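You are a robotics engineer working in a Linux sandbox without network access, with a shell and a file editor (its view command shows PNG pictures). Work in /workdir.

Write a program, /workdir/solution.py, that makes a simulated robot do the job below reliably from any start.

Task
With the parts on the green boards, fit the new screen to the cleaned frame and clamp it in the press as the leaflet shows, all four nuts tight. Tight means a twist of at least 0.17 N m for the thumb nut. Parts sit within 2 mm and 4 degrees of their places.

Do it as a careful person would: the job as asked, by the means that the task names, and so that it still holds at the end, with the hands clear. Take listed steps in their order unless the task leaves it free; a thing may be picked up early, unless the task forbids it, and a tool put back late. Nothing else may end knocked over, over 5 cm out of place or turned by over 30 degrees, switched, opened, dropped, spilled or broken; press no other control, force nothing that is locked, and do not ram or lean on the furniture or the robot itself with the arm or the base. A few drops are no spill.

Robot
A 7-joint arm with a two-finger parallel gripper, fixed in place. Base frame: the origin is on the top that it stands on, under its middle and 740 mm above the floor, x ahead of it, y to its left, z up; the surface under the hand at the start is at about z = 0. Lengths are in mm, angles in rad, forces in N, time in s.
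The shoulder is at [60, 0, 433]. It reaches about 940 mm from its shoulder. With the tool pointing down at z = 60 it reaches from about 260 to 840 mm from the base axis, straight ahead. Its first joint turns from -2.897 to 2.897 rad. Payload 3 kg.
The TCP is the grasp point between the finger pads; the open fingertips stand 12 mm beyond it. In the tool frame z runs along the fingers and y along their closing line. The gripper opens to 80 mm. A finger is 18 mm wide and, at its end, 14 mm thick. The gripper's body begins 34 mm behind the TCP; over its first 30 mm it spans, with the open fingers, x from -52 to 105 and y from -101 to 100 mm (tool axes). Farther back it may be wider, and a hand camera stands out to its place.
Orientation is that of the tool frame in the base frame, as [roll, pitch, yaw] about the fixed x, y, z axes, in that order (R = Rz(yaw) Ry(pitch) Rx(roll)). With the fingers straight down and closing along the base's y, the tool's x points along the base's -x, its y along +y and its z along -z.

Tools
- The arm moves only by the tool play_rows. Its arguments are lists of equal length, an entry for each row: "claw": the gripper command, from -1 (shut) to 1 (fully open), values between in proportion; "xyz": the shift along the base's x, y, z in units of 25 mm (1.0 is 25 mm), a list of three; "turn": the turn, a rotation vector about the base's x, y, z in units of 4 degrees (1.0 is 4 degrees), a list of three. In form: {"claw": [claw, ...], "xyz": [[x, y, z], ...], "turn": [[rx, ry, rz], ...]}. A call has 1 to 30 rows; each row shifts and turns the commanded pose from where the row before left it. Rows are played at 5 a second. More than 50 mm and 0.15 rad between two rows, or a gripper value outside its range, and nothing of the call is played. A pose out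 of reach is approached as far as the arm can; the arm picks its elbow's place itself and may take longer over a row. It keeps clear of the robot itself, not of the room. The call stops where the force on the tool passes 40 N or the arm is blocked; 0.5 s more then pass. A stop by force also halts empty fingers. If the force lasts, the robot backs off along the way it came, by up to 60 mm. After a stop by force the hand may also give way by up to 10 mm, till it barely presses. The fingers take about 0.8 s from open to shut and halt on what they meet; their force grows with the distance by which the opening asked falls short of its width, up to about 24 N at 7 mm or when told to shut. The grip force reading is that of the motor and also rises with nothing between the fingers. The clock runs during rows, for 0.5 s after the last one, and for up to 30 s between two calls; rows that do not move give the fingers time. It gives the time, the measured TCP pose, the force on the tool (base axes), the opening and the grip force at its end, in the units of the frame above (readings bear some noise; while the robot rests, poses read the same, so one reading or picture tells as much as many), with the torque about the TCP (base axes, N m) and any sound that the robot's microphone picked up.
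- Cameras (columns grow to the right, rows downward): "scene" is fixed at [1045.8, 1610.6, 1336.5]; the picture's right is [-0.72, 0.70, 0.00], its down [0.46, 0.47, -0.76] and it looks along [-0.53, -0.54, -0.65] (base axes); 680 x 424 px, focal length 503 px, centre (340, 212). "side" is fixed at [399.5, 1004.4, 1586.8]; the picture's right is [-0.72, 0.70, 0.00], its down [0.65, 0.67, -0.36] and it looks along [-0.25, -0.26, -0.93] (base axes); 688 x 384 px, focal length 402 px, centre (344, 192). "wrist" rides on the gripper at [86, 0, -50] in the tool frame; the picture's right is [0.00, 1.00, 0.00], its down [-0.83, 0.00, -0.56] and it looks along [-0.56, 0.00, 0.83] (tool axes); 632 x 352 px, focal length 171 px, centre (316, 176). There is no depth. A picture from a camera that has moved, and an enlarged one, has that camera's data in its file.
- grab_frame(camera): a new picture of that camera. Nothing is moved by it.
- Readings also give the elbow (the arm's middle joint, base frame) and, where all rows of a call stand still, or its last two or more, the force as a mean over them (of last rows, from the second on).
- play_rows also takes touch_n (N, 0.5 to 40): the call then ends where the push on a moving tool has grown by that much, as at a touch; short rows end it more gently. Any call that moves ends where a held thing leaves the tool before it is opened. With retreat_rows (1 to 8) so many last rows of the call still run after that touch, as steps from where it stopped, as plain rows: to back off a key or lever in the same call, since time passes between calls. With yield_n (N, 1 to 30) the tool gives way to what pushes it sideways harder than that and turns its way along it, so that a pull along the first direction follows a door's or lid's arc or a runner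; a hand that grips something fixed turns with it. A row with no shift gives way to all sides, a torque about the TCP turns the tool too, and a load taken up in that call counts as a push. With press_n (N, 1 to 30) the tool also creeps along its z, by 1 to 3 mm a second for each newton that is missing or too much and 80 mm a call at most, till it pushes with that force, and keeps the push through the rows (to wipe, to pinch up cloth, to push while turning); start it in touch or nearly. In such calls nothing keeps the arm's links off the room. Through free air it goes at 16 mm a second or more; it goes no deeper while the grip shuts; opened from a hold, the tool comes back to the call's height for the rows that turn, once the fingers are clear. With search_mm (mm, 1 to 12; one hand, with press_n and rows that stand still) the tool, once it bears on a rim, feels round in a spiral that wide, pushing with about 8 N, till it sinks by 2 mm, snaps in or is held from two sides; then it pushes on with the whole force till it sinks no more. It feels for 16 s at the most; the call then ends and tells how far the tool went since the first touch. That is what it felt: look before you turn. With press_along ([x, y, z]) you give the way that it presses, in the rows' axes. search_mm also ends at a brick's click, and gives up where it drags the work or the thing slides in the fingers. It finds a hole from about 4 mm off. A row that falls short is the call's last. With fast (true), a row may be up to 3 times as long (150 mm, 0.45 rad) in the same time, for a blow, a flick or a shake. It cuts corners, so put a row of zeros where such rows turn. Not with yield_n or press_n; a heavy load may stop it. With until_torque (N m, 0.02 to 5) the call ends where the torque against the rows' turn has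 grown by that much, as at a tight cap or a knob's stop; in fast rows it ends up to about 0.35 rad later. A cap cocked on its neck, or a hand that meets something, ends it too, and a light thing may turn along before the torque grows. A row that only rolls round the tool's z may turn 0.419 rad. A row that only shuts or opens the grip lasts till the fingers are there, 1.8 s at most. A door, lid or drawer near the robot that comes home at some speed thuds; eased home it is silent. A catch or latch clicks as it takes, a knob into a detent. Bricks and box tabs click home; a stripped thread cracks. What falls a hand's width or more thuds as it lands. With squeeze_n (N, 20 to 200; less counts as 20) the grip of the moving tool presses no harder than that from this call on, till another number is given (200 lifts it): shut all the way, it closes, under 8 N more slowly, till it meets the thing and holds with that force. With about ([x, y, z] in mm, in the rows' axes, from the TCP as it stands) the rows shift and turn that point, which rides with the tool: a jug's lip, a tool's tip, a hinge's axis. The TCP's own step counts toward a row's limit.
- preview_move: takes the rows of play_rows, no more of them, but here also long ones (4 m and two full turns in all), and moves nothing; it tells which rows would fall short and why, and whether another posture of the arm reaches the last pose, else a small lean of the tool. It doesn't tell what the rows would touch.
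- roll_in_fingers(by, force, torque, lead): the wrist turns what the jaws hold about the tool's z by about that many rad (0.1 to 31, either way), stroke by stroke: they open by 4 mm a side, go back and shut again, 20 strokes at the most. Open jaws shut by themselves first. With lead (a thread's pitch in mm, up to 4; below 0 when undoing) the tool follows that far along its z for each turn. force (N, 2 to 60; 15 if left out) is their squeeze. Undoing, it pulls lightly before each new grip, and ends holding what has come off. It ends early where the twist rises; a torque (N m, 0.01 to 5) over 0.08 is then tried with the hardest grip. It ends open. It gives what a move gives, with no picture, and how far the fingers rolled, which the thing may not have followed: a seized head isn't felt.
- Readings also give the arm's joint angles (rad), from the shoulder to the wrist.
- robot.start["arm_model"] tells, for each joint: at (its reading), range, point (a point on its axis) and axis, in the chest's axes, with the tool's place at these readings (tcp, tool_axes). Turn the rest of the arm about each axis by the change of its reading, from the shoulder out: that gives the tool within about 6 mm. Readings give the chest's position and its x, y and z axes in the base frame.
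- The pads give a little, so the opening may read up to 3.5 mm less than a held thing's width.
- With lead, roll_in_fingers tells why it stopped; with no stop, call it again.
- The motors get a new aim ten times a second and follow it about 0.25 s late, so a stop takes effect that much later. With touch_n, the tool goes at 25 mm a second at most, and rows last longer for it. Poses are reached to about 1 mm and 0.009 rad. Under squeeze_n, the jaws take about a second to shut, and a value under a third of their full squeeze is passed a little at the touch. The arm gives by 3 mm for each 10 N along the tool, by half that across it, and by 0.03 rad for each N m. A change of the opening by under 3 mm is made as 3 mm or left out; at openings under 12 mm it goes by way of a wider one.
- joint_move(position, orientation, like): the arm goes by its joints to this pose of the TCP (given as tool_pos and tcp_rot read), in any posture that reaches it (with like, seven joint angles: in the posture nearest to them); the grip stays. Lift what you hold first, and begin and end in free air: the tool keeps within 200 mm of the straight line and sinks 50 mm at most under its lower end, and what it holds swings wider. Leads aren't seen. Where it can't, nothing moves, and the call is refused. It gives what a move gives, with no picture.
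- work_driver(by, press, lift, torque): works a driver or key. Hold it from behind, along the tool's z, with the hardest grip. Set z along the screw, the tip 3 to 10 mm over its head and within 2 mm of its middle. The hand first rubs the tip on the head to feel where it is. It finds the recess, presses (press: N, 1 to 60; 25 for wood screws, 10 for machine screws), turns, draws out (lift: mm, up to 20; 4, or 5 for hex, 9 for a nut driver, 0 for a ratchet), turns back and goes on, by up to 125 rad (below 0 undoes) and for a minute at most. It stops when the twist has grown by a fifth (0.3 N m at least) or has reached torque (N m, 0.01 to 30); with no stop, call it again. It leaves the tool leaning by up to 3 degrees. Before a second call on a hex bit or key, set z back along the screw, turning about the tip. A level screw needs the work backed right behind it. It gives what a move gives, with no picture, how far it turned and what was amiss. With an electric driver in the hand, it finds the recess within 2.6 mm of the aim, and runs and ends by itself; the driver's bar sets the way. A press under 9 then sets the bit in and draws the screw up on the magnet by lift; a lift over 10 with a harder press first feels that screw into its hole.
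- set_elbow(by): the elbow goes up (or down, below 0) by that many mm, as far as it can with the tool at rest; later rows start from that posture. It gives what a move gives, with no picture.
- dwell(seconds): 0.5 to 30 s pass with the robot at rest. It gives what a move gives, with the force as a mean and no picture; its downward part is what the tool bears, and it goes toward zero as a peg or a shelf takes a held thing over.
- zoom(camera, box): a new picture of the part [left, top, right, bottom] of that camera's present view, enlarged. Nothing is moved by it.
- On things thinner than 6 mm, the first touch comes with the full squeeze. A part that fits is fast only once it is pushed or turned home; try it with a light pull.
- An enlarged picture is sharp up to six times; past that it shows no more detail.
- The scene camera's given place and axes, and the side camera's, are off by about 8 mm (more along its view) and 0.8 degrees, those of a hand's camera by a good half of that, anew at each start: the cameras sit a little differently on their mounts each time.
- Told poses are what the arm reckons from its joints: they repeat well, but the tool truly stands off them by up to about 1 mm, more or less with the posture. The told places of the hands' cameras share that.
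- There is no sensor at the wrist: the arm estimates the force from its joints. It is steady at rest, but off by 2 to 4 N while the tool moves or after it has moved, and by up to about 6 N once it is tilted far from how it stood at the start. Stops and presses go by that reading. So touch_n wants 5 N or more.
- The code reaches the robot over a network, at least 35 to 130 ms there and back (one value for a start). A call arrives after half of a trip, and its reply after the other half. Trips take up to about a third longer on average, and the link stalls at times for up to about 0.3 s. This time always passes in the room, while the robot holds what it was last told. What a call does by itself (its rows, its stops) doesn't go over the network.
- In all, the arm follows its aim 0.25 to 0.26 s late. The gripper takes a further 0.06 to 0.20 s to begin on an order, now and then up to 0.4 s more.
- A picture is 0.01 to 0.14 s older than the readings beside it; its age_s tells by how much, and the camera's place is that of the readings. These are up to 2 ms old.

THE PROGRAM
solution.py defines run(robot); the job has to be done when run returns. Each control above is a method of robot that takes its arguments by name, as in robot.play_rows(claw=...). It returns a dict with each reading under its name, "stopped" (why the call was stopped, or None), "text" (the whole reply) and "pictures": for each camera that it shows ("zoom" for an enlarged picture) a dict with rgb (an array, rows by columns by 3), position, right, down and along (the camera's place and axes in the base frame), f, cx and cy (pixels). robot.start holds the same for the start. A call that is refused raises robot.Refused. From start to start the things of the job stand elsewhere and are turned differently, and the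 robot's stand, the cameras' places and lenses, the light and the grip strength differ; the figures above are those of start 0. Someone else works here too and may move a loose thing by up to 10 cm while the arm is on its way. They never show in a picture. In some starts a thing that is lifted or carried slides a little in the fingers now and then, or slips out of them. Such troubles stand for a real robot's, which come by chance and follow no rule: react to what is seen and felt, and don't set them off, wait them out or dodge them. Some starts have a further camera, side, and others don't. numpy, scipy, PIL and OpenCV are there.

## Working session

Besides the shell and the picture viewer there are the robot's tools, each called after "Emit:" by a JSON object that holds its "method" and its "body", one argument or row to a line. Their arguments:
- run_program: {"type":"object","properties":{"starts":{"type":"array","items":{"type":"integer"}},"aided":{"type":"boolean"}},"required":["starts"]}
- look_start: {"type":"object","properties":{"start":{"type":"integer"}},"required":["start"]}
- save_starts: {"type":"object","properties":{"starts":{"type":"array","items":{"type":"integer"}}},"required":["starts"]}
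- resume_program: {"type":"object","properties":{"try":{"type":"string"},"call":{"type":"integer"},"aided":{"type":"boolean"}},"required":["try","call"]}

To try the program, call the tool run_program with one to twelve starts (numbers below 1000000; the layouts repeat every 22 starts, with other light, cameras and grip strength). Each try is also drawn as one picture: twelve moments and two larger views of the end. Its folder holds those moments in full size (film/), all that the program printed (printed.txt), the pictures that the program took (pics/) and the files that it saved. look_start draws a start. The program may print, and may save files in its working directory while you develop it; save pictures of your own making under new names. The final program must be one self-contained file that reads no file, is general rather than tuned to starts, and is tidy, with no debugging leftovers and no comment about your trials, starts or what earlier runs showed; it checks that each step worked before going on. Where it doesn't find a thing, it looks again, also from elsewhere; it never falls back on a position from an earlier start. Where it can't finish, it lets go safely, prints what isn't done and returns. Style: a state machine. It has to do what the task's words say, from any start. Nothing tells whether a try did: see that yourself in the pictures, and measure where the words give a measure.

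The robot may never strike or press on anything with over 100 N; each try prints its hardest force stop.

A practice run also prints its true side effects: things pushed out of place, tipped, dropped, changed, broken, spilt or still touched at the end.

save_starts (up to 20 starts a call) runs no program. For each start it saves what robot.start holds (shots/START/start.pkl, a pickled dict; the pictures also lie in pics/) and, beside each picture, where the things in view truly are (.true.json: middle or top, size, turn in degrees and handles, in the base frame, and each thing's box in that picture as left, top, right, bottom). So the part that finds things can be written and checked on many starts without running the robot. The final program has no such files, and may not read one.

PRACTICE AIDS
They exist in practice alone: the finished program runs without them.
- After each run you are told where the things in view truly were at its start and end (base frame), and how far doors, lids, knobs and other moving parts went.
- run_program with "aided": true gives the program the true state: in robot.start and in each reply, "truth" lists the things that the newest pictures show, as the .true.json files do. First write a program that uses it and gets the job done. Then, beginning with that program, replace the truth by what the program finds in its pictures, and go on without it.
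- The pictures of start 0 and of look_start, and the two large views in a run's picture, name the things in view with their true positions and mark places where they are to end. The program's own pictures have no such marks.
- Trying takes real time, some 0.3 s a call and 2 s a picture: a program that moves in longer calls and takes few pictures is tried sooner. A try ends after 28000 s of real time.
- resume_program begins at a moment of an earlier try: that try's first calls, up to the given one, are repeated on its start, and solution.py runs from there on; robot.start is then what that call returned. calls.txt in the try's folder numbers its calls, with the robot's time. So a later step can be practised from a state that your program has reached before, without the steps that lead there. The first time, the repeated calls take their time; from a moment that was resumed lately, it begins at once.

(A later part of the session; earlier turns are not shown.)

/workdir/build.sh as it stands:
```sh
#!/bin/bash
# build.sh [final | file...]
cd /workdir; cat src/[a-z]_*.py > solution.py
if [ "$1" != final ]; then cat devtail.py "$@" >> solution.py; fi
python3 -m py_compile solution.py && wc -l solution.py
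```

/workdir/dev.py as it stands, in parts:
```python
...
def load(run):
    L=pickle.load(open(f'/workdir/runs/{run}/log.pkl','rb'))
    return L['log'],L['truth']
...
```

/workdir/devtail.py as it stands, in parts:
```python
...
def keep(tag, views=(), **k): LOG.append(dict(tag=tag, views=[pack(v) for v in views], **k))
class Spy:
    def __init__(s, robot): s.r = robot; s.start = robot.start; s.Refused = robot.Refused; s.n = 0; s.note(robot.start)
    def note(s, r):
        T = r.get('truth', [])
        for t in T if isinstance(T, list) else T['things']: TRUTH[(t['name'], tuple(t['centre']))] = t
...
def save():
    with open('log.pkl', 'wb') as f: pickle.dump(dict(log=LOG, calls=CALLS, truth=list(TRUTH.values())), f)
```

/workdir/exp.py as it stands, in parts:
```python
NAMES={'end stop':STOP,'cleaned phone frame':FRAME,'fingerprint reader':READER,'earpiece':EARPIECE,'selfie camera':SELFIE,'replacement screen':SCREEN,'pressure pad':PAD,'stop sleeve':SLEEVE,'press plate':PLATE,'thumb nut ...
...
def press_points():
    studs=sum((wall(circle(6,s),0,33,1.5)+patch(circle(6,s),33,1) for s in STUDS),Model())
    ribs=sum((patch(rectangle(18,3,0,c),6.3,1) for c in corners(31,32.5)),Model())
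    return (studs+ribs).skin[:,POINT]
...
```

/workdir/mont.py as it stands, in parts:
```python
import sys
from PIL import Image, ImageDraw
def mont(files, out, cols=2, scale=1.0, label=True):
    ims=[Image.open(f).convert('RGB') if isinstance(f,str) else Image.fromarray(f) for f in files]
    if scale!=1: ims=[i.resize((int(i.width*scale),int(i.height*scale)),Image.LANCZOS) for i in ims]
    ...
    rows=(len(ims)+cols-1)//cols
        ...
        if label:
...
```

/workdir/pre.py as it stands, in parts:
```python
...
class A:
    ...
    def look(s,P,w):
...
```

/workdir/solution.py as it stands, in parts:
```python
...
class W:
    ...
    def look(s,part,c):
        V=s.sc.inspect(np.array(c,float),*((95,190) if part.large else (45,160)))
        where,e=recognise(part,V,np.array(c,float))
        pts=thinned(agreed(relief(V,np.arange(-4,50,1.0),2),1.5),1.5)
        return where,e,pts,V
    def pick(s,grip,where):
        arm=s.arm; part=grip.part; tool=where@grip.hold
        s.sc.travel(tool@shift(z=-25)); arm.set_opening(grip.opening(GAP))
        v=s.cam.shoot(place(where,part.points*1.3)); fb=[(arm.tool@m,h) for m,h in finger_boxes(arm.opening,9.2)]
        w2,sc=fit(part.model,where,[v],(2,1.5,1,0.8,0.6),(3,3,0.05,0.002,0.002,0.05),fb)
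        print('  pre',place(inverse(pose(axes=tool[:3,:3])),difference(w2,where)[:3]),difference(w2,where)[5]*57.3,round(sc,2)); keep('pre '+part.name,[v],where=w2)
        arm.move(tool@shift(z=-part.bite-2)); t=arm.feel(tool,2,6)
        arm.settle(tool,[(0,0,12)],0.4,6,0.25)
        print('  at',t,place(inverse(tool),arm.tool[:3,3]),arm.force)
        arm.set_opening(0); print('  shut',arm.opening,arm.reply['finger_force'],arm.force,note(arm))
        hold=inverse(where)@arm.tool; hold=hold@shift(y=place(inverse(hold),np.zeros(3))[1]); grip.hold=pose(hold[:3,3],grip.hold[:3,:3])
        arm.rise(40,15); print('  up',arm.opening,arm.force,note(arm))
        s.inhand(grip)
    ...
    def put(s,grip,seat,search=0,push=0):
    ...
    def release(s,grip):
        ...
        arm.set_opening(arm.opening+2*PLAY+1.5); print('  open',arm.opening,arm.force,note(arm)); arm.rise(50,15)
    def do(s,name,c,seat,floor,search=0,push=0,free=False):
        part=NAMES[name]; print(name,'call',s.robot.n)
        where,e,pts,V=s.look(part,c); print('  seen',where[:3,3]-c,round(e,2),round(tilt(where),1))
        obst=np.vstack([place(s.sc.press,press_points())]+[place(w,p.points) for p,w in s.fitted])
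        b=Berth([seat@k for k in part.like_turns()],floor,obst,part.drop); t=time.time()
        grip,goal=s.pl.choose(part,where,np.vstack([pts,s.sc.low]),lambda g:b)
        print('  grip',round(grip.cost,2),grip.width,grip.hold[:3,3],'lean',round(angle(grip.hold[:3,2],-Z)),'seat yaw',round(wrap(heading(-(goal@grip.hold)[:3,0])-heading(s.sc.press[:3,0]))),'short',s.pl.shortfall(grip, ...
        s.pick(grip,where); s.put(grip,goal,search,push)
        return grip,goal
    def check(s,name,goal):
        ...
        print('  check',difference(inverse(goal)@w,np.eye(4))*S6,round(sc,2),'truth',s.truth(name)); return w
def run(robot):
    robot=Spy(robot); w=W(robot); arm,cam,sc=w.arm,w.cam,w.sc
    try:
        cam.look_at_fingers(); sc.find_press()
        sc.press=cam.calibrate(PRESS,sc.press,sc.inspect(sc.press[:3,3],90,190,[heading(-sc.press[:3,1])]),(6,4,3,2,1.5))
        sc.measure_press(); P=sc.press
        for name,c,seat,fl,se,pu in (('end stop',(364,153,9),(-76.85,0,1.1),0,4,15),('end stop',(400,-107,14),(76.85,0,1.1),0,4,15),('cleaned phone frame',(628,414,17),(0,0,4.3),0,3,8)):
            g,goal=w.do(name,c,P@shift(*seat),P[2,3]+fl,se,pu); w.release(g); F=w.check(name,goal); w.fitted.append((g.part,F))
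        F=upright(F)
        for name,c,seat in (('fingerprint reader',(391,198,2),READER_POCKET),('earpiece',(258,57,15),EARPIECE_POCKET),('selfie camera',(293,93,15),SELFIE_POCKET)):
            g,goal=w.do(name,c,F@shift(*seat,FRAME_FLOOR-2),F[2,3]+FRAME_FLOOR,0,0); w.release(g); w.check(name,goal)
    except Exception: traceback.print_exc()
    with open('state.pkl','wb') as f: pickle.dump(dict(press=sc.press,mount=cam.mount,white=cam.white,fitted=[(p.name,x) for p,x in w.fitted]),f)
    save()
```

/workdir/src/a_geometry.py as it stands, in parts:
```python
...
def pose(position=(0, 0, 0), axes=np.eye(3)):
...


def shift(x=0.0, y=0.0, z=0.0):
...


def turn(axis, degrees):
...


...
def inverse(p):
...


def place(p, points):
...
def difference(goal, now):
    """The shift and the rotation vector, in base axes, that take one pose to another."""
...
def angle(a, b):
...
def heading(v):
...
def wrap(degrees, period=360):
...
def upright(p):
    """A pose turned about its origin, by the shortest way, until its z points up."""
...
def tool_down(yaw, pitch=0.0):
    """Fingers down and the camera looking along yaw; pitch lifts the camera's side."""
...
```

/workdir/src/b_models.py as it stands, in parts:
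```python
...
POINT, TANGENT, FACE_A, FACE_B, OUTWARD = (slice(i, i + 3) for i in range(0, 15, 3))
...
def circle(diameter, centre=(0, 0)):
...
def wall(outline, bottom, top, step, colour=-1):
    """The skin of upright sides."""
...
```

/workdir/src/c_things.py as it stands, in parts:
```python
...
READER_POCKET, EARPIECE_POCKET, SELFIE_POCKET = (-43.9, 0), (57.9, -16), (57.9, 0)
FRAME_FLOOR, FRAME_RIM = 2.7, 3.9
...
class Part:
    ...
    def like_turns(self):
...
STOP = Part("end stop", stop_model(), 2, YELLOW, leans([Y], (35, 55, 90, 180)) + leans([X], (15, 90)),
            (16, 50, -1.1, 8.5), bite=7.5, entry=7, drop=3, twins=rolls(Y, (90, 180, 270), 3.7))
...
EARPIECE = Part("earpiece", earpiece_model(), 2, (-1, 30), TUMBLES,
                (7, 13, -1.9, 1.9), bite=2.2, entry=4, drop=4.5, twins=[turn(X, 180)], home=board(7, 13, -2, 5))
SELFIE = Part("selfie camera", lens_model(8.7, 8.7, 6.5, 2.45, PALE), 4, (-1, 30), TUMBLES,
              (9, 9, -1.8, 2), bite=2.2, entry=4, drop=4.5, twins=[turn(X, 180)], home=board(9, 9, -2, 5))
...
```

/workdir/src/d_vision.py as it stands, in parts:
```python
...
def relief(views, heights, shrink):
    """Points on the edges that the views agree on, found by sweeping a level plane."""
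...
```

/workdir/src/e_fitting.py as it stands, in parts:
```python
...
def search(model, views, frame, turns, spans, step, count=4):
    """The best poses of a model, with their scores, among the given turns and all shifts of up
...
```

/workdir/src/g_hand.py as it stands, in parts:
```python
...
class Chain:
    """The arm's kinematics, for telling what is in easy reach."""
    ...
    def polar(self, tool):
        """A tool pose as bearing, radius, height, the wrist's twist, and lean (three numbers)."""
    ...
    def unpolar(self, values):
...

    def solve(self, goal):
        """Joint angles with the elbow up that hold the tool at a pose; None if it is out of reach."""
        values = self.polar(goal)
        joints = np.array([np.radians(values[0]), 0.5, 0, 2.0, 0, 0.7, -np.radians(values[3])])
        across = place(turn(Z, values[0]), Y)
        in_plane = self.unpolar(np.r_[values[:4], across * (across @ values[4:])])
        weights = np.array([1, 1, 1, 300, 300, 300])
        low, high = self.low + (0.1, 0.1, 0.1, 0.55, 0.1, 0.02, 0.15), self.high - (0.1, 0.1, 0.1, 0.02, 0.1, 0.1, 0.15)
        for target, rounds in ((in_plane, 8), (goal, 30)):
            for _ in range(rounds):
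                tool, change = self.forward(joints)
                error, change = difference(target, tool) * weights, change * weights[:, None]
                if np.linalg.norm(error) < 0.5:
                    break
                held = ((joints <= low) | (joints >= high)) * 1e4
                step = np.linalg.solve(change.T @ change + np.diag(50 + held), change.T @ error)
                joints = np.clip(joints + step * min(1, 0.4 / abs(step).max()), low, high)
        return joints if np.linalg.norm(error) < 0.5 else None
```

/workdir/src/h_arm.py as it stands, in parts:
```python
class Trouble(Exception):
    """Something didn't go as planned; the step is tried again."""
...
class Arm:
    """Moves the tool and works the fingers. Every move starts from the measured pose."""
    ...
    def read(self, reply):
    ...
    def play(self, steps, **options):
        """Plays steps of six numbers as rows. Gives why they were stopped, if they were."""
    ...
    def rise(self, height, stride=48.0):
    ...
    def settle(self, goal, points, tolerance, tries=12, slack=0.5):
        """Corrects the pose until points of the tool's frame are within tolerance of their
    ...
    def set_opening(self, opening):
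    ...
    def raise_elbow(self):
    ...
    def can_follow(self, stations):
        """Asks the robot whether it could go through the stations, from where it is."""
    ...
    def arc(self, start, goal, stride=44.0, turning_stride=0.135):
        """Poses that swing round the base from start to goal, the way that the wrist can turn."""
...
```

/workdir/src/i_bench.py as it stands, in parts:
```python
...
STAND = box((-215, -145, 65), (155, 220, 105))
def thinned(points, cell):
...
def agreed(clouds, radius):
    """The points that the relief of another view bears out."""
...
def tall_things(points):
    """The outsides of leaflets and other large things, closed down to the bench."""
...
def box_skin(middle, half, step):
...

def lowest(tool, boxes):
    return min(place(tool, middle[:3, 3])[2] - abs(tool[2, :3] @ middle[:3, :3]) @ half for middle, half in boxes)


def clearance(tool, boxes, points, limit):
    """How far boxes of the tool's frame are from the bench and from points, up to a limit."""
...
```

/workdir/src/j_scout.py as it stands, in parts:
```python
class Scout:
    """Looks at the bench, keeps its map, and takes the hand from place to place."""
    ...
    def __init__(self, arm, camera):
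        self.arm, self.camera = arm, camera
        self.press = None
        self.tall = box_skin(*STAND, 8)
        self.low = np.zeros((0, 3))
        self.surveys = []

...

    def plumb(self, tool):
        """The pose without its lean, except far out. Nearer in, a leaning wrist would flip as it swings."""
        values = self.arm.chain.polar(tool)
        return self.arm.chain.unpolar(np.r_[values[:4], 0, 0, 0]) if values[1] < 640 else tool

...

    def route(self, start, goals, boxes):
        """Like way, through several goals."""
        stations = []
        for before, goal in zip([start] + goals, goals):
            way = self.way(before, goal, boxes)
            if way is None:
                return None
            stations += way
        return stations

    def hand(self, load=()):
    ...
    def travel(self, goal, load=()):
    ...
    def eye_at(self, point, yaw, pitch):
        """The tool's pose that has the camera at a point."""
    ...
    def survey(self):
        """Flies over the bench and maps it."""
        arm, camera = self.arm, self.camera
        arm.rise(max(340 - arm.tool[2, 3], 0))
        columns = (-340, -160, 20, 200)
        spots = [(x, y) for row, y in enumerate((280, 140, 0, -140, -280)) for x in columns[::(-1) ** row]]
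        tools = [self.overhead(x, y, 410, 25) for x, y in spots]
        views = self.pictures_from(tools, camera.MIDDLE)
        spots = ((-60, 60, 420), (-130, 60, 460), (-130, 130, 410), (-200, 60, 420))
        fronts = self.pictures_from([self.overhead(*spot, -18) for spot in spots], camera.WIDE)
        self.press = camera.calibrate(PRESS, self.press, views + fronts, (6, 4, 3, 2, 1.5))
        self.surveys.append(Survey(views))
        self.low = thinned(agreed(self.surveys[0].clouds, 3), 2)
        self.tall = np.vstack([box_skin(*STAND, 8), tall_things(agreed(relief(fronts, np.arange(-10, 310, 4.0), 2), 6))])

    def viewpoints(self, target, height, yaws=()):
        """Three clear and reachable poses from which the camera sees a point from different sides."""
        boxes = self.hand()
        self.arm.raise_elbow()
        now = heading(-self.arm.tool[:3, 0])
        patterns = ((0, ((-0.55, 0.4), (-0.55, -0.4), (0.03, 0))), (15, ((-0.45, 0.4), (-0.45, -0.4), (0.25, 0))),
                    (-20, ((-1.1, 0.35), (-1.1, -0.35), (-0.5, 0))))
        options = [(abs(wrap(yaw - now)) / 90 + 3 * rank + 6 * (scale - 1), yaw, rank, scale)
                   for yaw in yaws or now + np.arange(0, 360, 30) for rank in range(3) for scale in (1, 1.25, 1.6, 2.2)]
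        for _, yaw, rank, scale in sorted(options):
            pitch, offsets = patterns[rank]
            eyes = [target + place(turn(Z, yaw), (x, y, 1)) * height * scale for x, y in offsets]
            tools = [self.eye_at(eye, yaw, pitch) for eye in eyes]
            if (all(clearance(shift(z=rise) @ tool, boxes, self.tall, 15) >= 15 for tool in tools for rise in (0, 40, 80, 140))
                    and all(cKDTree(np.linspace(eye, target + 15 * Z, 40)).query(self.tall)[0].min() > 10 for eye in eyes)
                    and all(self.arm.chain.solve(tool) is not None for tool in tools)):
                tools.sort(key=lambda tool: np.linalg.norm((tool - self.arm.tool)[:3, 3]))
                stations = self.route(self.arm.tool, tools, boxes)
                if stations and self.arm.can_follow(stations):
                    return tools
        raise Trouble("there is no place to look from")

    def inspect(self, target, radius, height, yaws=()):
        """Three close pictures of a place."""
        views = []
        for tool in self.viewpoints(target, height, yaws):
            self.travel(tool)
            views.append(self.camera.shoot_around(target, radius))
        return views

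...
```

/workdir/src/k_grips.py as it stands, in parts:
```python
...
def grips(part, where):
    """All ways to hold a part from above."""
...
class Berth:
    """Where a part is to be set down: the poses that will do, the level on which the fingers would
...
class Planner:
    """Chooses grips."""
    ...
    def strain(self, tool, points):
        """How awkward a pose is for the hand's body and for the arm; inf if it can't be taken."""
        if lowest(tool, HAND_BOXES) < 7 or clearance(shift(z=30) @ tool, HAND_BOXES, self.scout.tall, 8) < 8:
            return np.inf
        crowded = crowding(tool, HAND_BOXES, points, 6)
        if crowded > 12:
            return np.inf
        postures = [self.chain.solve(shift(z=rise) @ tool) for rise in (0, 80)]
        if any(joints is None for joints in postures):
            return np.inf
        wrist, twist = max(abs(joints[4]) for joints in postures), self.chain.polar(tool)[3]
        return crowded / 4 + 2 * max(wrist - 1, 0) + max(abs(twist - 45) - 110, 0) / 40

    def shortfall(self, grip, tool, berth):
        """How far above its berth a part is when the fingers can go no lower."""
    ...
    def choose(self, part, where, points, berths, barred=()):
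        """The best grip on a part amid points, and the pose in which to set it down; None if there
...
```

View /workdir/v/a.png

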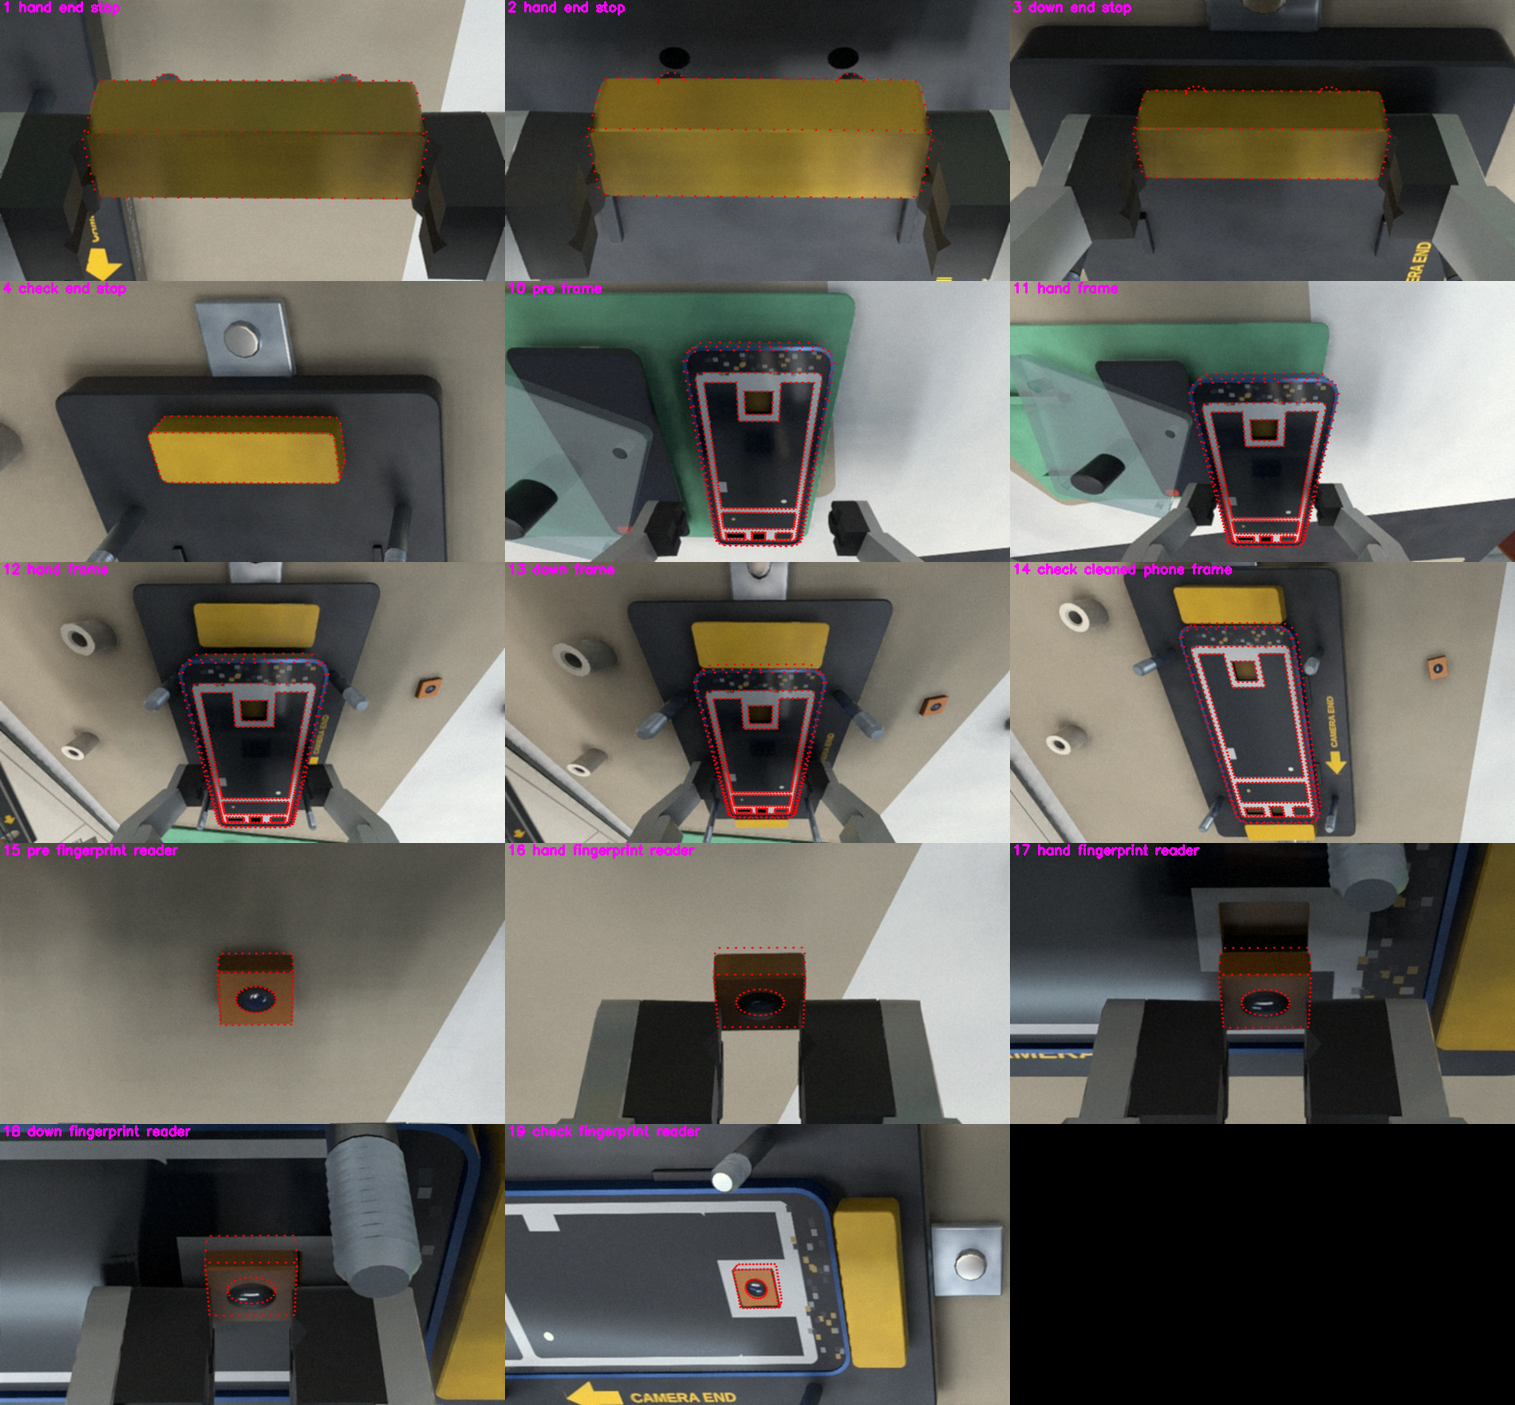

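```bash
cd /workdir && cat > t29.py <<'E'
exec(open('dev.py').read())
src=open('exp.py').read(); exec(src[:src.index('class W')])
st=pickle.load(open('runs/017_start5/state.pkl','rb')); start=pickle.load(open('shots/5/start.pkl','rb'))
class R: pass
r=R(); r.start=start; arm=Arm(r); sc=Scout(arm,None); pl=Planner(sc); P=sc.press=st['press']
PN={p.name:p for p in NAMES.values()}; fitted=[(PN[n],w) for n,w in st['fitted']]; F=upright(fitted[-1][1])
obst=np.vstack([place(P,press_points())]+[place(w,p.points) for p,w in fitted])
for part,pk in ((EARPIECE,EARPIECE_POCKET),(SELFIE,SELFIE_POCKET)):
    seat=F@shift(*pk,FRAME_FLOOR-2); b=Berth([seat@k for k in part.like_turns()],F[2,3]+FRAME_FLOOR,obst,8)
    where=pose((258,57,15))@turn(Z,45); rows=[]
    for g in grips(part,where):
        if g.cost<5:
            for k,s in enumerate(b.poses[:1]):
                h=pl.shortfall(g,s@g.hold,b)
                if h<9: rows.append((round(h,1),round(g.cost,1),g.width,g.hold[:3,3].round(1).tolist(),round(angle(g.hold[:3,2],-Z)),g.hold[:3,2].round(2).tolist(),round(pl.strain(where@g.hold,np.zeros((0,3))),1)))
    for x in sorted(rows,key=lambda x:x[0]+0.5*x[1])[:12]: print(x)
    print()
E
python3 t29.py
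```

```text
(np.float64(5.2), np.float64(1.6), 7, [-0.0, -0.0, 12.6], 0, [0.0, 0.0, -1.0], inf)
(np.float64(5.7), np.float64(0.6), 7, [-0.0, -0.0, 12.1], 0, [0.0, 0.0, -1.0], inf)
(np.float64(5.2), np.float64(1.6), 7, [0.0, 0.0, 12.6], 0, [-0.0, -0.0, -1.0], inf)
(np.float64(5.7), np.float64(0.6), 7, [0.0, 0.0, 12.1], 0, [-0.0, -0.0, -1.0], inf)
(np.float64(6.1), np.float64(0.0), 7, [-0.0, -0.0, 11.7], 0, [0.0, 0.0, -1.0], inf)
(np.float64(6.1), np.float64(0.0), 7, [0.0, 0.0, 11.7], 0, [-0.0, -0.0, -1.0], inf)
(np.float64(5.7), np.float64(0.9), 7, [-0.0, -2.0, 12.1], 0, [0.0, 0.0, -1.0], inf)
(np.float64(5.7), np.float64(0.9), 7, [0.0, 2.0, 12.1], 0, [0.0, 0.0, -1.0], inf)
(np.float64(5.7), np.float64(0.9), 7, [0.0, 2.0, 12.1], 0, [-0.0, -0.0, -1.0], inf)
(np.float64(5.7), np.float64(0.9), 7, [-0.0, -2.0, 12.1], 0, [-0.0, -0.0, -1.0], inf)
(np.float64(5.2), np.float64(2.0), 7, [-0.0, -2.0, 12.6], 0, [0.0, 0.0, -1.0], inf)
(np.float64(5.2), np.float64(2.0), 7, [0.0, 2.0, 12.6], 0, [0.0, 0.0, -1.0], inf)

(np.float64(3.6), np.float64(0.6), 9, [-0.0, 0.0, 12.2], 0, [0.0, 0.0, -1.0], inf)
(np.float64(3.6), np.float64(0.6), 9, [0.0, -0.0, 12.2], 0, [-0.0, 0.0, -1.0], inf)
(np.float64(3.1), np.float64(1.6), 9, [-0.0, 0.0, 12.7], 0, [0.0, 0.0, -1.0], inf)
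(np.float64(3.1), np.float64(1.6), 9, [0.0, -0.0, 12.7], 0, [-0.0, 0.0, -1.0], inf)
(np.float64(4.0), np.float64(0.0), 9, [-0.0, 0.0, 11.8], 0, [0.0, 0.0, -1.0], inf)
(np.float64(4.0), np.float64(0.0), 9, [0.0, -0.0, 11.8], 0, [-0.0, 0.0, -1.0], inf)
(np.float64(3.6), np.float64(0.9), 9, [-2.0, 0.0, 12.2], 0, [0.0, 0.0, -1.0], inf)
(np.float64(3.6), np.float64(0.9), 9, [-2.0, 0.0, 12.2], 0, [-0.0, 0.0, -1.0], inf)
(np.float64(3.1), np.float64(2.0), 9, [-2.0, 0.0, 12.7], 0, [0.0, 0.0, -1.0], inf)
(np.float64(3.1), np.float64(2.0), 9, [-2.0, 0.0, 12.7], 0, [-0.0, 0.0, -1.0], inf)
(np.float64(4.0), np.float64(0.4), 9, [-2.0, 0.0, 11.8], 0, [0.0, 0.0, -1.0], inf)
(np.float64(4.0), np.float64(0.4), 9, [-2.0, 0.0, 11.8], 0, [-0.0, 0.0, -1.0], inf)
```

```bash
cd /workdir && cp runs/017_start5/state.pkl st017.pkl && python3 - <<'E'
s=open('exp.py').read()
s=s[:s.index('def run(robot)')]
s=s.replace('''        pts=thinned(agreed(relief(V,np.arange(-4,50,1.0),2),1.5),1.5)
''','''        pts=thinned(agreed(relief(V,np.arange(-4,50,1.0),2),1.5),1.5); pts=pts[pts[:,2]>min(place(where,part.points)[:,2].min(),5)+1.5]; keep('look '+part.name,V,where=where)
''')
s=s.replace("    def do(s,","""    def restore(s,fn):
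        st=pickle.load(open(fn,'rb')); PN={p.name:p for p in NAMES.values()}
        s.sc.press=st['press']; s.cam.mount=st['mount']; s.cam.white=st['white']; s.fitted=[(PN[n],w) for n,w in st['fitted']]
    def store(s):
        with open('state.pkl','wb') as f: pickle.dump(dict(press=s.sc.press,mount=s.cam.mount,white=s.cam.white,fitted=[(p.name,x) for p,x in s.fitted]),f)
    def probe(s,x,y,z,yaw=-90,n=5):
        arm=s.arm; P=s.sc.press; T=P@shift(x,y,z+12)@tool_down(yaw)
        s.sc.travel(shift(z=3)@T); arm.settle(shift(z=2)@T,[(0,0,12)],0.4); arm.play([np.zeros(6)]*10,press_n=n); r=place(inverse(P),arm.tool[:3,3])-(0,0,12); f=arm.force[2]; arm.rise(20); return r,f
    def relay(s,name,c,spot):
        part=NAMES[name]; where,e,pts,V=s.look(part,c); print('relay seen',where[:3,3]-c,round(e,2))
        b=Berth([pose((*spot[:2],-part.low[2]))@turn(Z,a) for a in range(0,360,45)],0.4,np.zeros((0,3)),1)
        grip,goal=s.pl.choose(part,where,pts,lambda g:b); print('  grip',round(grip.cost,2),grip.width,grip.hold[:3,3],'lean',round(angle(grip.hold[:3,2],-Z)))
        s.pick(grip,where); s.put(grip,goal); s.release(grip); return goal[:3,3]
    def do(s,""")
s=s.replace("arm.settle(tool,[(0,0,12)],0.4,6,0.25)","t or arm.settle(tool,[(0,0,12)],0.4,6,0.25)")
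open('base.py','w').write(s)
E
cat > exp.py <<'E'
def run(robot):
    robot=Spy(robot); w=W(robot); arm,cam,sc=w.arm,w.cam,w.sc
    try:
        w.restore('/workdir/st017.pkl'); P=sc.press; F=upright(w.fitted[-1][1]); arm.set_opening(0)
        for tag,a in (('press',(0,46,0,0)),('floor',(0,0,7)),('floor2',(40,0,7)),('sheet',(57,0,7)),('rim',(0,30,9,0)),('stop',(82,0,10)),('reader',(-43,0,7))): print(tag,w.probe(*a))
        arm.set_opening(80)
        c=w.relay('earpiece',(258,57,15),place(P,(0,180,0)))
        EARPIECE.drop=5.8
        g,goal=w.do('earpiece',c,F@shift(*EARPIECE_POCKET,FRAME_FLOOR-2.3),F[2,3]+FRAME_FLOOR-0.3,0,0); w.release(g); w.check('earpiece',goal)
        g,goal=w.do('selfie camera',(293,93,15),F@shift(*SELFIE_POCKET,FRAME_FLOOR-2.3),F[2,3]+FRAME_FLOOR-0.3,0,0); w.release(g); w.check('selfie camera',goal)
    except Exception: traceback.print_exc()
    w.store(); save()
E
./build.sh base.py exp.py
```

```text
1513 solution.py
```

Emit:
{"method": "resume_program", "body": {
  "try": "017_start5",
  "call": 204,
  "aided": true
}}

```text
start 5: the program crashed; ended at 194 s after 0 calls; force stops 0; side effects: none; picture: runs/018_start5/film.png
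truly, at the start (base frame, mm): cleaned phone frame middle [628.0, 414.0, 17.0], turned -147.0 degrees; earpiece middle [258.0, 57.0, 15.0], turned -135.0 degrees; replacement screen middle [670.0, 348.0, 14.0], turned -147.0 degrees; pressure pad middle [429.0, -40.0, 17.0], turned -45.0 degrees; press plate middle [707.0, 312.0, 30.0], turned -172.0 degrees; end stop middle [364.0, 153.0, 9.0], turned 46.0 degrees; end stop middle [400.0, -107.0, 14.0], turned 50.0 degrees; stop sleeve middle [303.0, -36.0, 13.0], turned -152.0 degrees; stop sleeve middle [361.0, -54.0, 13.0], turned 92.0 degrees; stop sleeve middle [504.0, 40.0, 8.0], turned 105.0 degrees; thumb nut middle [214.0, 284.0, 8.0], turned 83.0 degrees; thumb nut middle [201.0, -17.0, 13.0], turned 42.0 degrees; thumb nut middle [348.0, 255.0, 8.0], turned 90.0 degrees; thumb nut middle [281.0, 199.0, 8.0], turned -43.0 degrees
truly, at the end (base frame, mm): cleaned phone frame middle [496.0, 149.0, 16.0], turned -135.0 degrees; selfie camera middle [293.0, 93.0, 15.0], turned -135.0 degrees; earpiece middle [258.0, 57.0, 15.0], turned -135.0 degrees; fingerprint reader middle [465.0, 118.0, 17.0], turned 46.0 degrees; replacement screen middle [670.0, 348.0, 14.0], turned -147.0 degrees; pressure pad middle [429.0, -40.0, 17.0], turned -45.0 degrees; press plate middle [707.0, 312.0, 30.0], turned -172.0 degrees; end stop middle [440.0, 95.0, 14.0], turned 44.0 degrees; end stop middle [550.0, 203.0, 14.0], turned 45.0 degrees; stop sleeve middle [303.0, -36.0, 13.0], turned -152.0 degrees; thumb nut middle [201.0, -17.0, 13.0], turned 42.0 degrees; thumb nut middle [348.0, 255.0, 8.0], turned 90.0 degrees; thumb nut middle [281.0, 199.0, 8.0], turned -43.0 degrees; wide green parts board middle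 [342.0, -26.0, 7.0], turned -135.0 degrees; narrow green parts board middle [682.0, 330.0, 7.0], turned -147.0 degrees; ear speaker middle [157.0, -48.0, 16.0], turned -135.0 degrees
Traceback (most recent call last):
  File "solution.py", line 1503, in run
    robot=Spy(robot); w=W(robot); arm,cam,sc=w.arm,w.cam,w.sc
                        ~^^^^^^^
  File "solution.py", line 1432, in __init__
    s.robot=robot; s.arm=Arm(robot); s.cam=Camera(s.arm); s.sc=Scout(s.arm,s.cam); s.pl=Planner(s.sc); s.fitted=[]
                                           ~~~~~~^^^^^^^
  File "solution.py", line 978, in __init__
    self.lens = picture = arm.robot.start["pictures"]["wrist"]
                          ~~~~~~~~~~~~~~~~~~~~~~~~~~~^^^^^^^^^
KeyError: 'wrist'
```

```bash
cd /workdir && python3 - <<'E'
s=open('devtail.py').read()
s=s.replace("s.n = 0; s.note(robot.start)","s.n = 0; s.note(robot.start); s.fix()")
s=s.replace("    def note(s, r):","""    def fix(s):
        if 'wrist' not in s.start.get('pictures', {}): s.start = {**s.start, 'pictures': s.grab_frame(camera='wrist')['pictures']}
    def note(s, r):""")
open('devtail.py','w').write(s)
E
./build.sh base.py exp.py
```

```text
1515 solution.py
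```

Emit:
{"method": "resume_program", "body": {
  "try": "017_start5",
  "call": 204,
  "aided": true
}}

```text
start 5: the program ran to its end; ended at 294 s after 74 calls; force stops 0; side effects: none; picture: runs/019_start5/film.png
truly, at the start (base frame, mm): cleaned phone frame middle [628.0, 414.0, 17.0], turned -147.0 degrees; earpiece middle [258.0, 57.0, 15.0], turned -135.0 degrees; replacement screen middle [670.0, 348.0, 14.0], turned -147.0 degrees; pressure pad middle [429.0, -40.0, 17.0], turned -45.0 degrees; press plate middle [707.0, 312.0, 30.0], turned -172.0 degrees; end stop middle [364.0, 153.0, 9.0], turned 46.0 degrees; end stop middle [400.0, -107.0, 14.0], turned 50.0 degrees; stop sleeve middle [303.0, -36.0, 13.0], turned -152.0 degrees; stop sleeve middle [361.0, -54.0, 13.0], turned 92.0 degrees; stop sleeve middle [504.0, 40.0, 8.0], turned 105.0 degrees; thumb nut middle [214.0, 284.0, 8.0], turned 83.0 degrees; thumb nut middle [201.0, -17.0, 13.0], turned 42.0 degrees; thumb nut middle [348.0, 255.0, 8.0], turned 90.0 degrees; thumb nut middle [281.0, 199.0, 8.0], turned -43.0 degrees
truly, at the end (base frame, mm): cleaned phone frame middle [495.0, 148.0, 16.0], turned -135.0 degrees; selfie camera middle [293.0, 93.0, 15.0], turned -135.0 degrees; earpiece middle [258.0, 57.0, 15.0], turned -135.0 degrees; replacement screen middle [670.0, 348.0, 14.0], turned -147.0 degrees; pressure pad middle [429.0, -40.0, 17.0], turned -45.0 degrees; press plate middle [707.0, 312.0, 30.0], turned -172.0 degrees; end stop middle [440.0, 95.0, 14.0], turned 44.0 degrees; end stop middle [549.0, 203.0, 14.0], turned 45.0 degrees; stop sleeve middle [303.0, -36.0, 13.0], turned -152.0 degrees; stop sleeve middle [361.0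, -54.0, 13.0], turned 92.0 degrees; thumb nut middle [214.0, 284.0, 8.0], turned 83.0 degrees; thumb nut middle [201.0, -17.0, 13.0], turned 42.0 degrees; thumb nut middle [348.0, 255.0, 8.0], turned 90.0 degrees; thumb nut middle [281.0, 199.0, 8.0], turned -43.0 degrees; wide green parts board middle [342.0, -26.0, 7.0], turned -135.0 degrees; ear speaker middle [157.0, -48.0, 16.0], turned -135.0 degrees
press (array([ 0.17, 45.77,  0.06]), np.float64(5.2))
floor (array([ 0.55, -0.26,  6.86]), np.float64(4.8))
floor2 (array([39.94, -0.45,  6.86]), np.float64(6.7))
sheet (array([56.49, -3.55,  9.96]), np.float64(6.4))
rim (array([ 0.89, 29.79,  7.96]), np.float64(5.1))
stop (array([82.29,  0.07,  9.76]), np.float64(5.9))
reader (array([-42.51,   0.07,   6.76]), np.float64(4.2))
relay seen [-0.71  0.69  0.81] 0.54
  grip 1.0 13 [ 1.69  0.   12.05] lean 8
Traceback (most recent call last):
  File "solution.py", line 1510, in run
    c=w.relay('earpiece',(258,57,15),place(P,(0,180,0)))
  File "solution.py", line 1490, in relay
    s.pick(grip,where); s.put(grip,goal); s.release(grip); return goal[:3,3]
    ~~~~~~^^^^^^^^^^^^
  File "solution.py", line 1445, in pick
    s.sc.travel(tool@shift(z=-25)); arm.set_opening(grip.opening(GAP))
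    ~~~~~~~~~~~^^^^^^^^^^^^^^^^^^^
  File "solution.py", line 1149, in travel
    self.arm.move(*poses[1:] or [goal])
    ~~~~~~~~~~~~~^^^^^^^^^^^^^^^^^^^^^^
  File "solution.py", line 913, in move
    raise Trouble("a move fell short")
<run_path>.Trouble: a move fell short
```

```bash
cd /workdir && cat > calls.py <<'E'
import pickle,sys
C=pickle.load(open(f'/workdir/runs/{sys.argv[1]}/log.pkl','rb'))['calls']
a=int(sys.argv[2]); b=int(sys.argv[3]) if len(sys.argv)>3 else None
for c in (C[a:b] if a<0 else [c for c in C if a<=c[0]<=(b or a)]): print(c[0],c[1],c[2] if c[1]!='zoom' else '',c[3],' | '.join(l.replace('joint angles','q').replace('tool_pos','p').replace('tcp_rot','r').replace('ft_force','F') for l in c[4].split('\n') if not l.startswith(('chest','elbow','joints allow','ft_torque','stops so')))[:420] if c[1]!='zoom' else '')
E
python3 calls.py 019_start5 -4; python3 - <<'E'
exec(open('/workdir/dev.py').read())
start=pickle.load(open('/workdir/shots/5/start.pkl','rb')); ch=Chain(start)
for r in (190,200,210,220,230,240,260,300,400):
    print(r,[None if (q:=ch.solve(pose((60+r,0,z))@tool_down(0,p))) is None else q[[1,3,5]].round(2).tolist() for z,p in ((25,0),(100,0),(25,8),(25,-8))])
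E
```

```text
71 play_rows {} 13 t: 283.1 | p: [211.2, 365.3, 344.5] | r: [-3.135, 0.349, 1.321] | F: [0.3, 0.0, 1.2] | opening: 80.0 | finger_force: 0.0 | q: [-0.719, 0.379, 1.951, 2.407, -0.358, 1.272, -2.965]
72 zoom  0 
73 play_rows {} 30 t: 293.2 | p: [286.4, 166.7, 182.7] | r: [-3.14, 0.002, -0.944] | F: [-0.7, 0.3, 1.5] | opening: 80.0 | finger_force: 0.1 | q: [-1.534, 0.18, 1.916, 3.033, -0.782, 0.236, -1.044] | out of reach, approached as far as the arm can: row 21 (row 21: the arm would meet the robot's body; short by 12.0 mm and 0.105 rad)
74 play_rows {} 4 t: 294.0 | p: [286.6, 166.8, 182.8] | r: [-3.14, 0.002, -0.943] | F: [-0.7, 0.3, 1.5] | opening: 80.0 | finger_force: 0.0 | q: [-1.536, 0.18, 1.916, 3.033, -0.78, 0.237, -1.045] | out of reach, approached as far as the arm can: row 1 (row 1: the arm would meet the robot's body; short by 13.0 mm and 0.14 rad)
190 [None, None, [0.75, 2.98, -0.45], None]
200 [None, None, [0.73, 2.96, -0.41], None]
210 [None, None, [0.72, 2.94, -0.38], None]
220 [None, None, [0.7, 2.92, -0.34], None]
230 [None, [0.54, 3.02, -0.45], [0.69, 2.9, -0.31], None]
240 [[0.76, 2.92, -0.54], [0.47, 3.02, -0.37], [0.68, 2.88, -0.28], None]
260 [[0.74, 2.88, -0.47], [0.38, 3.02, -0.26], [0.66, 2.84, -0.22], None]
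300 [[0.7, 2.79, -0.35], [0.36, 2.93, -0.15], [0.65, 2.74, -0.11], None]
400 [[0.7, 2.54, -0.09], [0.43, 2.65, 0.06], [0.68, 2.47, 0.13], [0.74, 2.59, -0.33]]
```

```bash
cd /workdir && python3 - <<'E'
import pickle,re,numpy as np
np.set_printoptions(precision=2,suppress=True,linewidth=200)
for run,a,b in (('019_start5',50,75),('017_start5',0,230)):
  C=pickle.load(open(f'/workdir/runs/{run}/log.pkl','rb'))['calls']; last=None
  for c in C:
    m=re.search(r'joint angles: (\[.*?\])',c[4] or '')
    if m and a<=c[0]<=b and c[1]!='zoom':
        q=np.array(eval(m.group(1))); p=eval(re.search(r'tool_pos: (\[.*?\])',c[4]).group(1))
        if last is None or abs(q-last)[[2,4]].max()>0.25 or c[1]!='play_rows': print(c[0],c[1],c[3],q,round(np.hypot(p[0]-60,p[1])),round(p[2]),'SHORT' if 'out of reach' in c[4] else ''); last=q
E
```

```text
50 play_rows 1 [ 0.59  0.65 -0.13  2.43  0.96  0.1   0.32] 421 50 
66 play_rows 30 [ 0.46  0.04  0.11  2.48 -0.01  0.63 -2.55] 474 277 
67 play_rows 13 [-0.59  0.64  1.48  2.08 -0.75  1.47 -3.21] 492 344 
69 play_rows 12 [-1.59  0.98  2.29  2.84 -0.74  1.53 -3.14] 253 344 
71 play_rows 13 [-0.72  0.38  1.95  2.41 -0.36  1.27 -2.96] 395 344 
73 play_rows 30 [-1.53  0.18  1.92  3.03 -0.78  0.24 -1.04] 281 183 SHORT
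2 play_rows 3 [ 1.17 -0.37  0.04  2.55  0.02  0.96  1.2 ] 413 400 
3 joint_move 0 [ 1.21 -0.17  0.01  2.23 -0.    1.29  0.  ] 450 430 
7 play_rows 17 [ 0.53  0.27 -0.17  2.73  0.36  0.15  0.8 ] 387 142 
24 play_rows 10 [ 0.17  0.35 -0.01  2.52  0.02  0.27 -0.3 ] 457 146 
52 play_rows 6 [ 0.23  0.64 -0.04  2.58 -0.25 -0.08 -0.34] 392 41 
179 play_rows 15 [-0.3   0.73  0.36  2.42 -0.8   0.19 -1.57] 420 42 
197 set_elbow 0 [-0.08  0.54  0.28  2.53 -0.17  0.17 -2.03] 420 83 SHORT
223 play_rows 11 [ 0.69 -0.97 -0.88  2.88 -0.42  1.28 -2.01] 252 344 
225 play_rows 12 [ 1.64 -0.44 -1.75  2.15 -0.22  1.2  -2.31] 491 344 
227 play_rows 13 [ 0.72 -0.63 -1.31  2.41 -0.49  1.33 -2.56] 390 343 
```

```bash
cd /workdir && python3 - <<'E'
s=open('src/j_scout.py').read()
old=s[s.index('    def plumb('):s.index('    def route(')]
s=s.replace(old,'''    def over(self, tool, height):
        """Two poses over a pose: the same, raised as far toward a height as the arm can, and one to
        swing from. That one keeps off the base, and doesn't lean where the wrist would flip."""
        chain = self.arm.chain
        values = chain.polar(tool)
        raised = [shift(z=rise) @ tool for rise in np.linspace(max(height - tool[2, 3], 0), 0, 6)]
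        first = raised[0] if values[1] > 330 else next((p for p in raised if chain.solve(p) is not None), tool)
        values[1:3] = np.maximum(values[1:3], (300, height))
        values[4:] *= values[1] > 640
        return [first, chain.unpolar(values)]

    def way(self, start, goal, boxes, margin=10.0):
        """The stations of the lowest clear way between two poses; None if there is none."""
        ends = [start, goal, self.over(start, 0)[1], self.over(goal, 0)[1]]
        base = max(p[2, 3] - lowest(p, boxes) for p in ends) + self.HEADROOM
        for height in np.arange(max(base, min(start[2, 3], goal[2, 3])), 480, 30):
            stations = [start] + self.over(start, height) + self.over(goal, height)[::-1] + [goal]
            poses = (p for a, b in zip(stations[1:-2], stations[2:-1]) for p in self.arm.arc(a, b, 15)[:-1])
            ends = min(clearance(p, boxes, self.tall, margin) for p in (start, goal))
            if all(clearance(p, boxes, self.tall, margin) >= ends for p in poses):
                return [p for last, p in zip(stations, stations[1:]) if abs(difference(p, last)).max() > 0.02]
        return None

''')
old=s[s.index('    def viewpoints('):s.index('    def inspect(')]
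s=s.replace(old,'''    def viewpoints(self, target, height, yaws=()):
        """Three clear and reachable poses from which the camera sees a point from different sides."""
        arm, boxes = self.arm, self.hand()
        arm.raise_elbow()
        now = heading(-arm.tool[:3, 0])
        patterns = ((0, ((-0.55, 0.4), (-0.55, -0.4), (0.03, 0))), (15, ((-0.45, 0.4), (-0.45, -0.4), (0.25, 0))),
                    (-20, ((-1.1, 0.35), (-1.1, -0.35), (-0.5, 0))))
        options = []
        for yaw, (pitch, offsets), aside, scale in itertools.product(
                yaws or now + np.arange(0, 360, 30), patterns, (0, 0.45, -0.45), (1, 1.25, 1.6, 2.2)):
            eyes = [target + place(turn(Z, yaw), (x, y + aside, 1)) * height * scale for x, y in offsets]
            tools = [self.eye_at(eye, yaw, pitch) for eye in eyes]
            cost = abs(wrap(yaw - now)) / 120 + abs(pitch) / 5 + 3 * abs(aside) + 6 * (scale - 1)
            options.append((cost + max(map(arm.chain.twist_cost, tools)), eyes, tools))
        for _, eyes, tools in sorted(options, key=lambda option: option[0]):
            if (all(clearance(shift(z=rise) @ tool, boxes, self.tall, 15) >= 15 for tool in tools for rise in (0, 40, 80, 140))
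                    and all(cKDTree(np.linspace(eye, target + 15 * Z, 40)).query(self.tall)[0].min() > 10 for eye in eyes)
                    and all(arm.chain.solve(tool) is not None for tool in tools)):
                tools.sort(key=lambda tool: np.linalg.norm((tool - arm.tool)[:3, 3]))
                stations = self.route(arm.tool, tools, boxes)
                if stations and arm.can_follow(stations):
                    return tools
        raise Trouble("there is no place to look from")

''')
s=s.replace("self.tall = box_skin(*STAND, 8)","self.tall = robot_skin(arm.chain.shoulder)")
s=s.replace("self.tall = np.vstack([box_skin(*STAND, 8), tall_things(","self.tall = np.vstack([self.tall, tall_things(")
open('src/j_scout.py','w').write(s)
s=open('src/i_bench.py').read()
s=s.replace('''def lowest(''','''def robot_skin(shoulder):
    """The stand and the arm's foot."""
    return np.vstack([box_skin(*STAND, 8), wall(circle(150, shoulder[:2]), 105, shoulder[2] + 70, 12).skin[:, POINT]])


def lowest(''')
open('src/i_bench.py','w').write(s)
s=open('src/g_hand.py').read()
s=s.replace('''    def solve(self, goal):''','''    def twist_cost(self, tool):
        """Grows toward the ends of the wrist's turn, where the elbow would swing aside."""
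        return max(abs(self.polar(tool)[3] - 45) - 100, 0) / 12

    def solve(self, goal):''')
open('src/g_hand.py','w').write(s)
s=open('src/k_grips.py').read()
s=s.replace('''        wrist, twist = max(abs(joints[4]) for joints in postures), self.chain.polar(tool)[3]
        return crowded / 4 + 2 * max(wrist - 1, 0) + max(abs(twist - 45) - 110, 0) / 40''','''        wrist = max(abs(joints[4]) for joints in postures)
        return crowded / 4 + 2 * max(wrist - 1, 0) + self.chain.twist_cost(tool) / 2''')
s=s.replace("for rise in (0, 80)]","for rise in (0, 50)]")
open('src/k_grips.py','w').write(s)
s=open('exp.py').read()
a=s.index("        for tag,a in"); b=s.index("        c=w.relay")
s=s[:a]+s[b:]
s=s.replace("; arm.set_opening(0)","; F[2,3]=P[2,3]+4.05; w.fitted=[(p,pose(np.r_[x[:2,3],P[2,3]+(1.2 if p is STOP else 4.05)],upright(x)[:3,:3])) for p,x in w.fitted]")
s=s.replace("FRAME_FLOOR-0.3","FRAME_FLOOR").replace("FRAME_FLOOR-2.3","FRAME_FLOOR-2")
open('exp.py','w').write(s)
E
./build.sh base.py exp.py
```

```text
1531 solution.py
```

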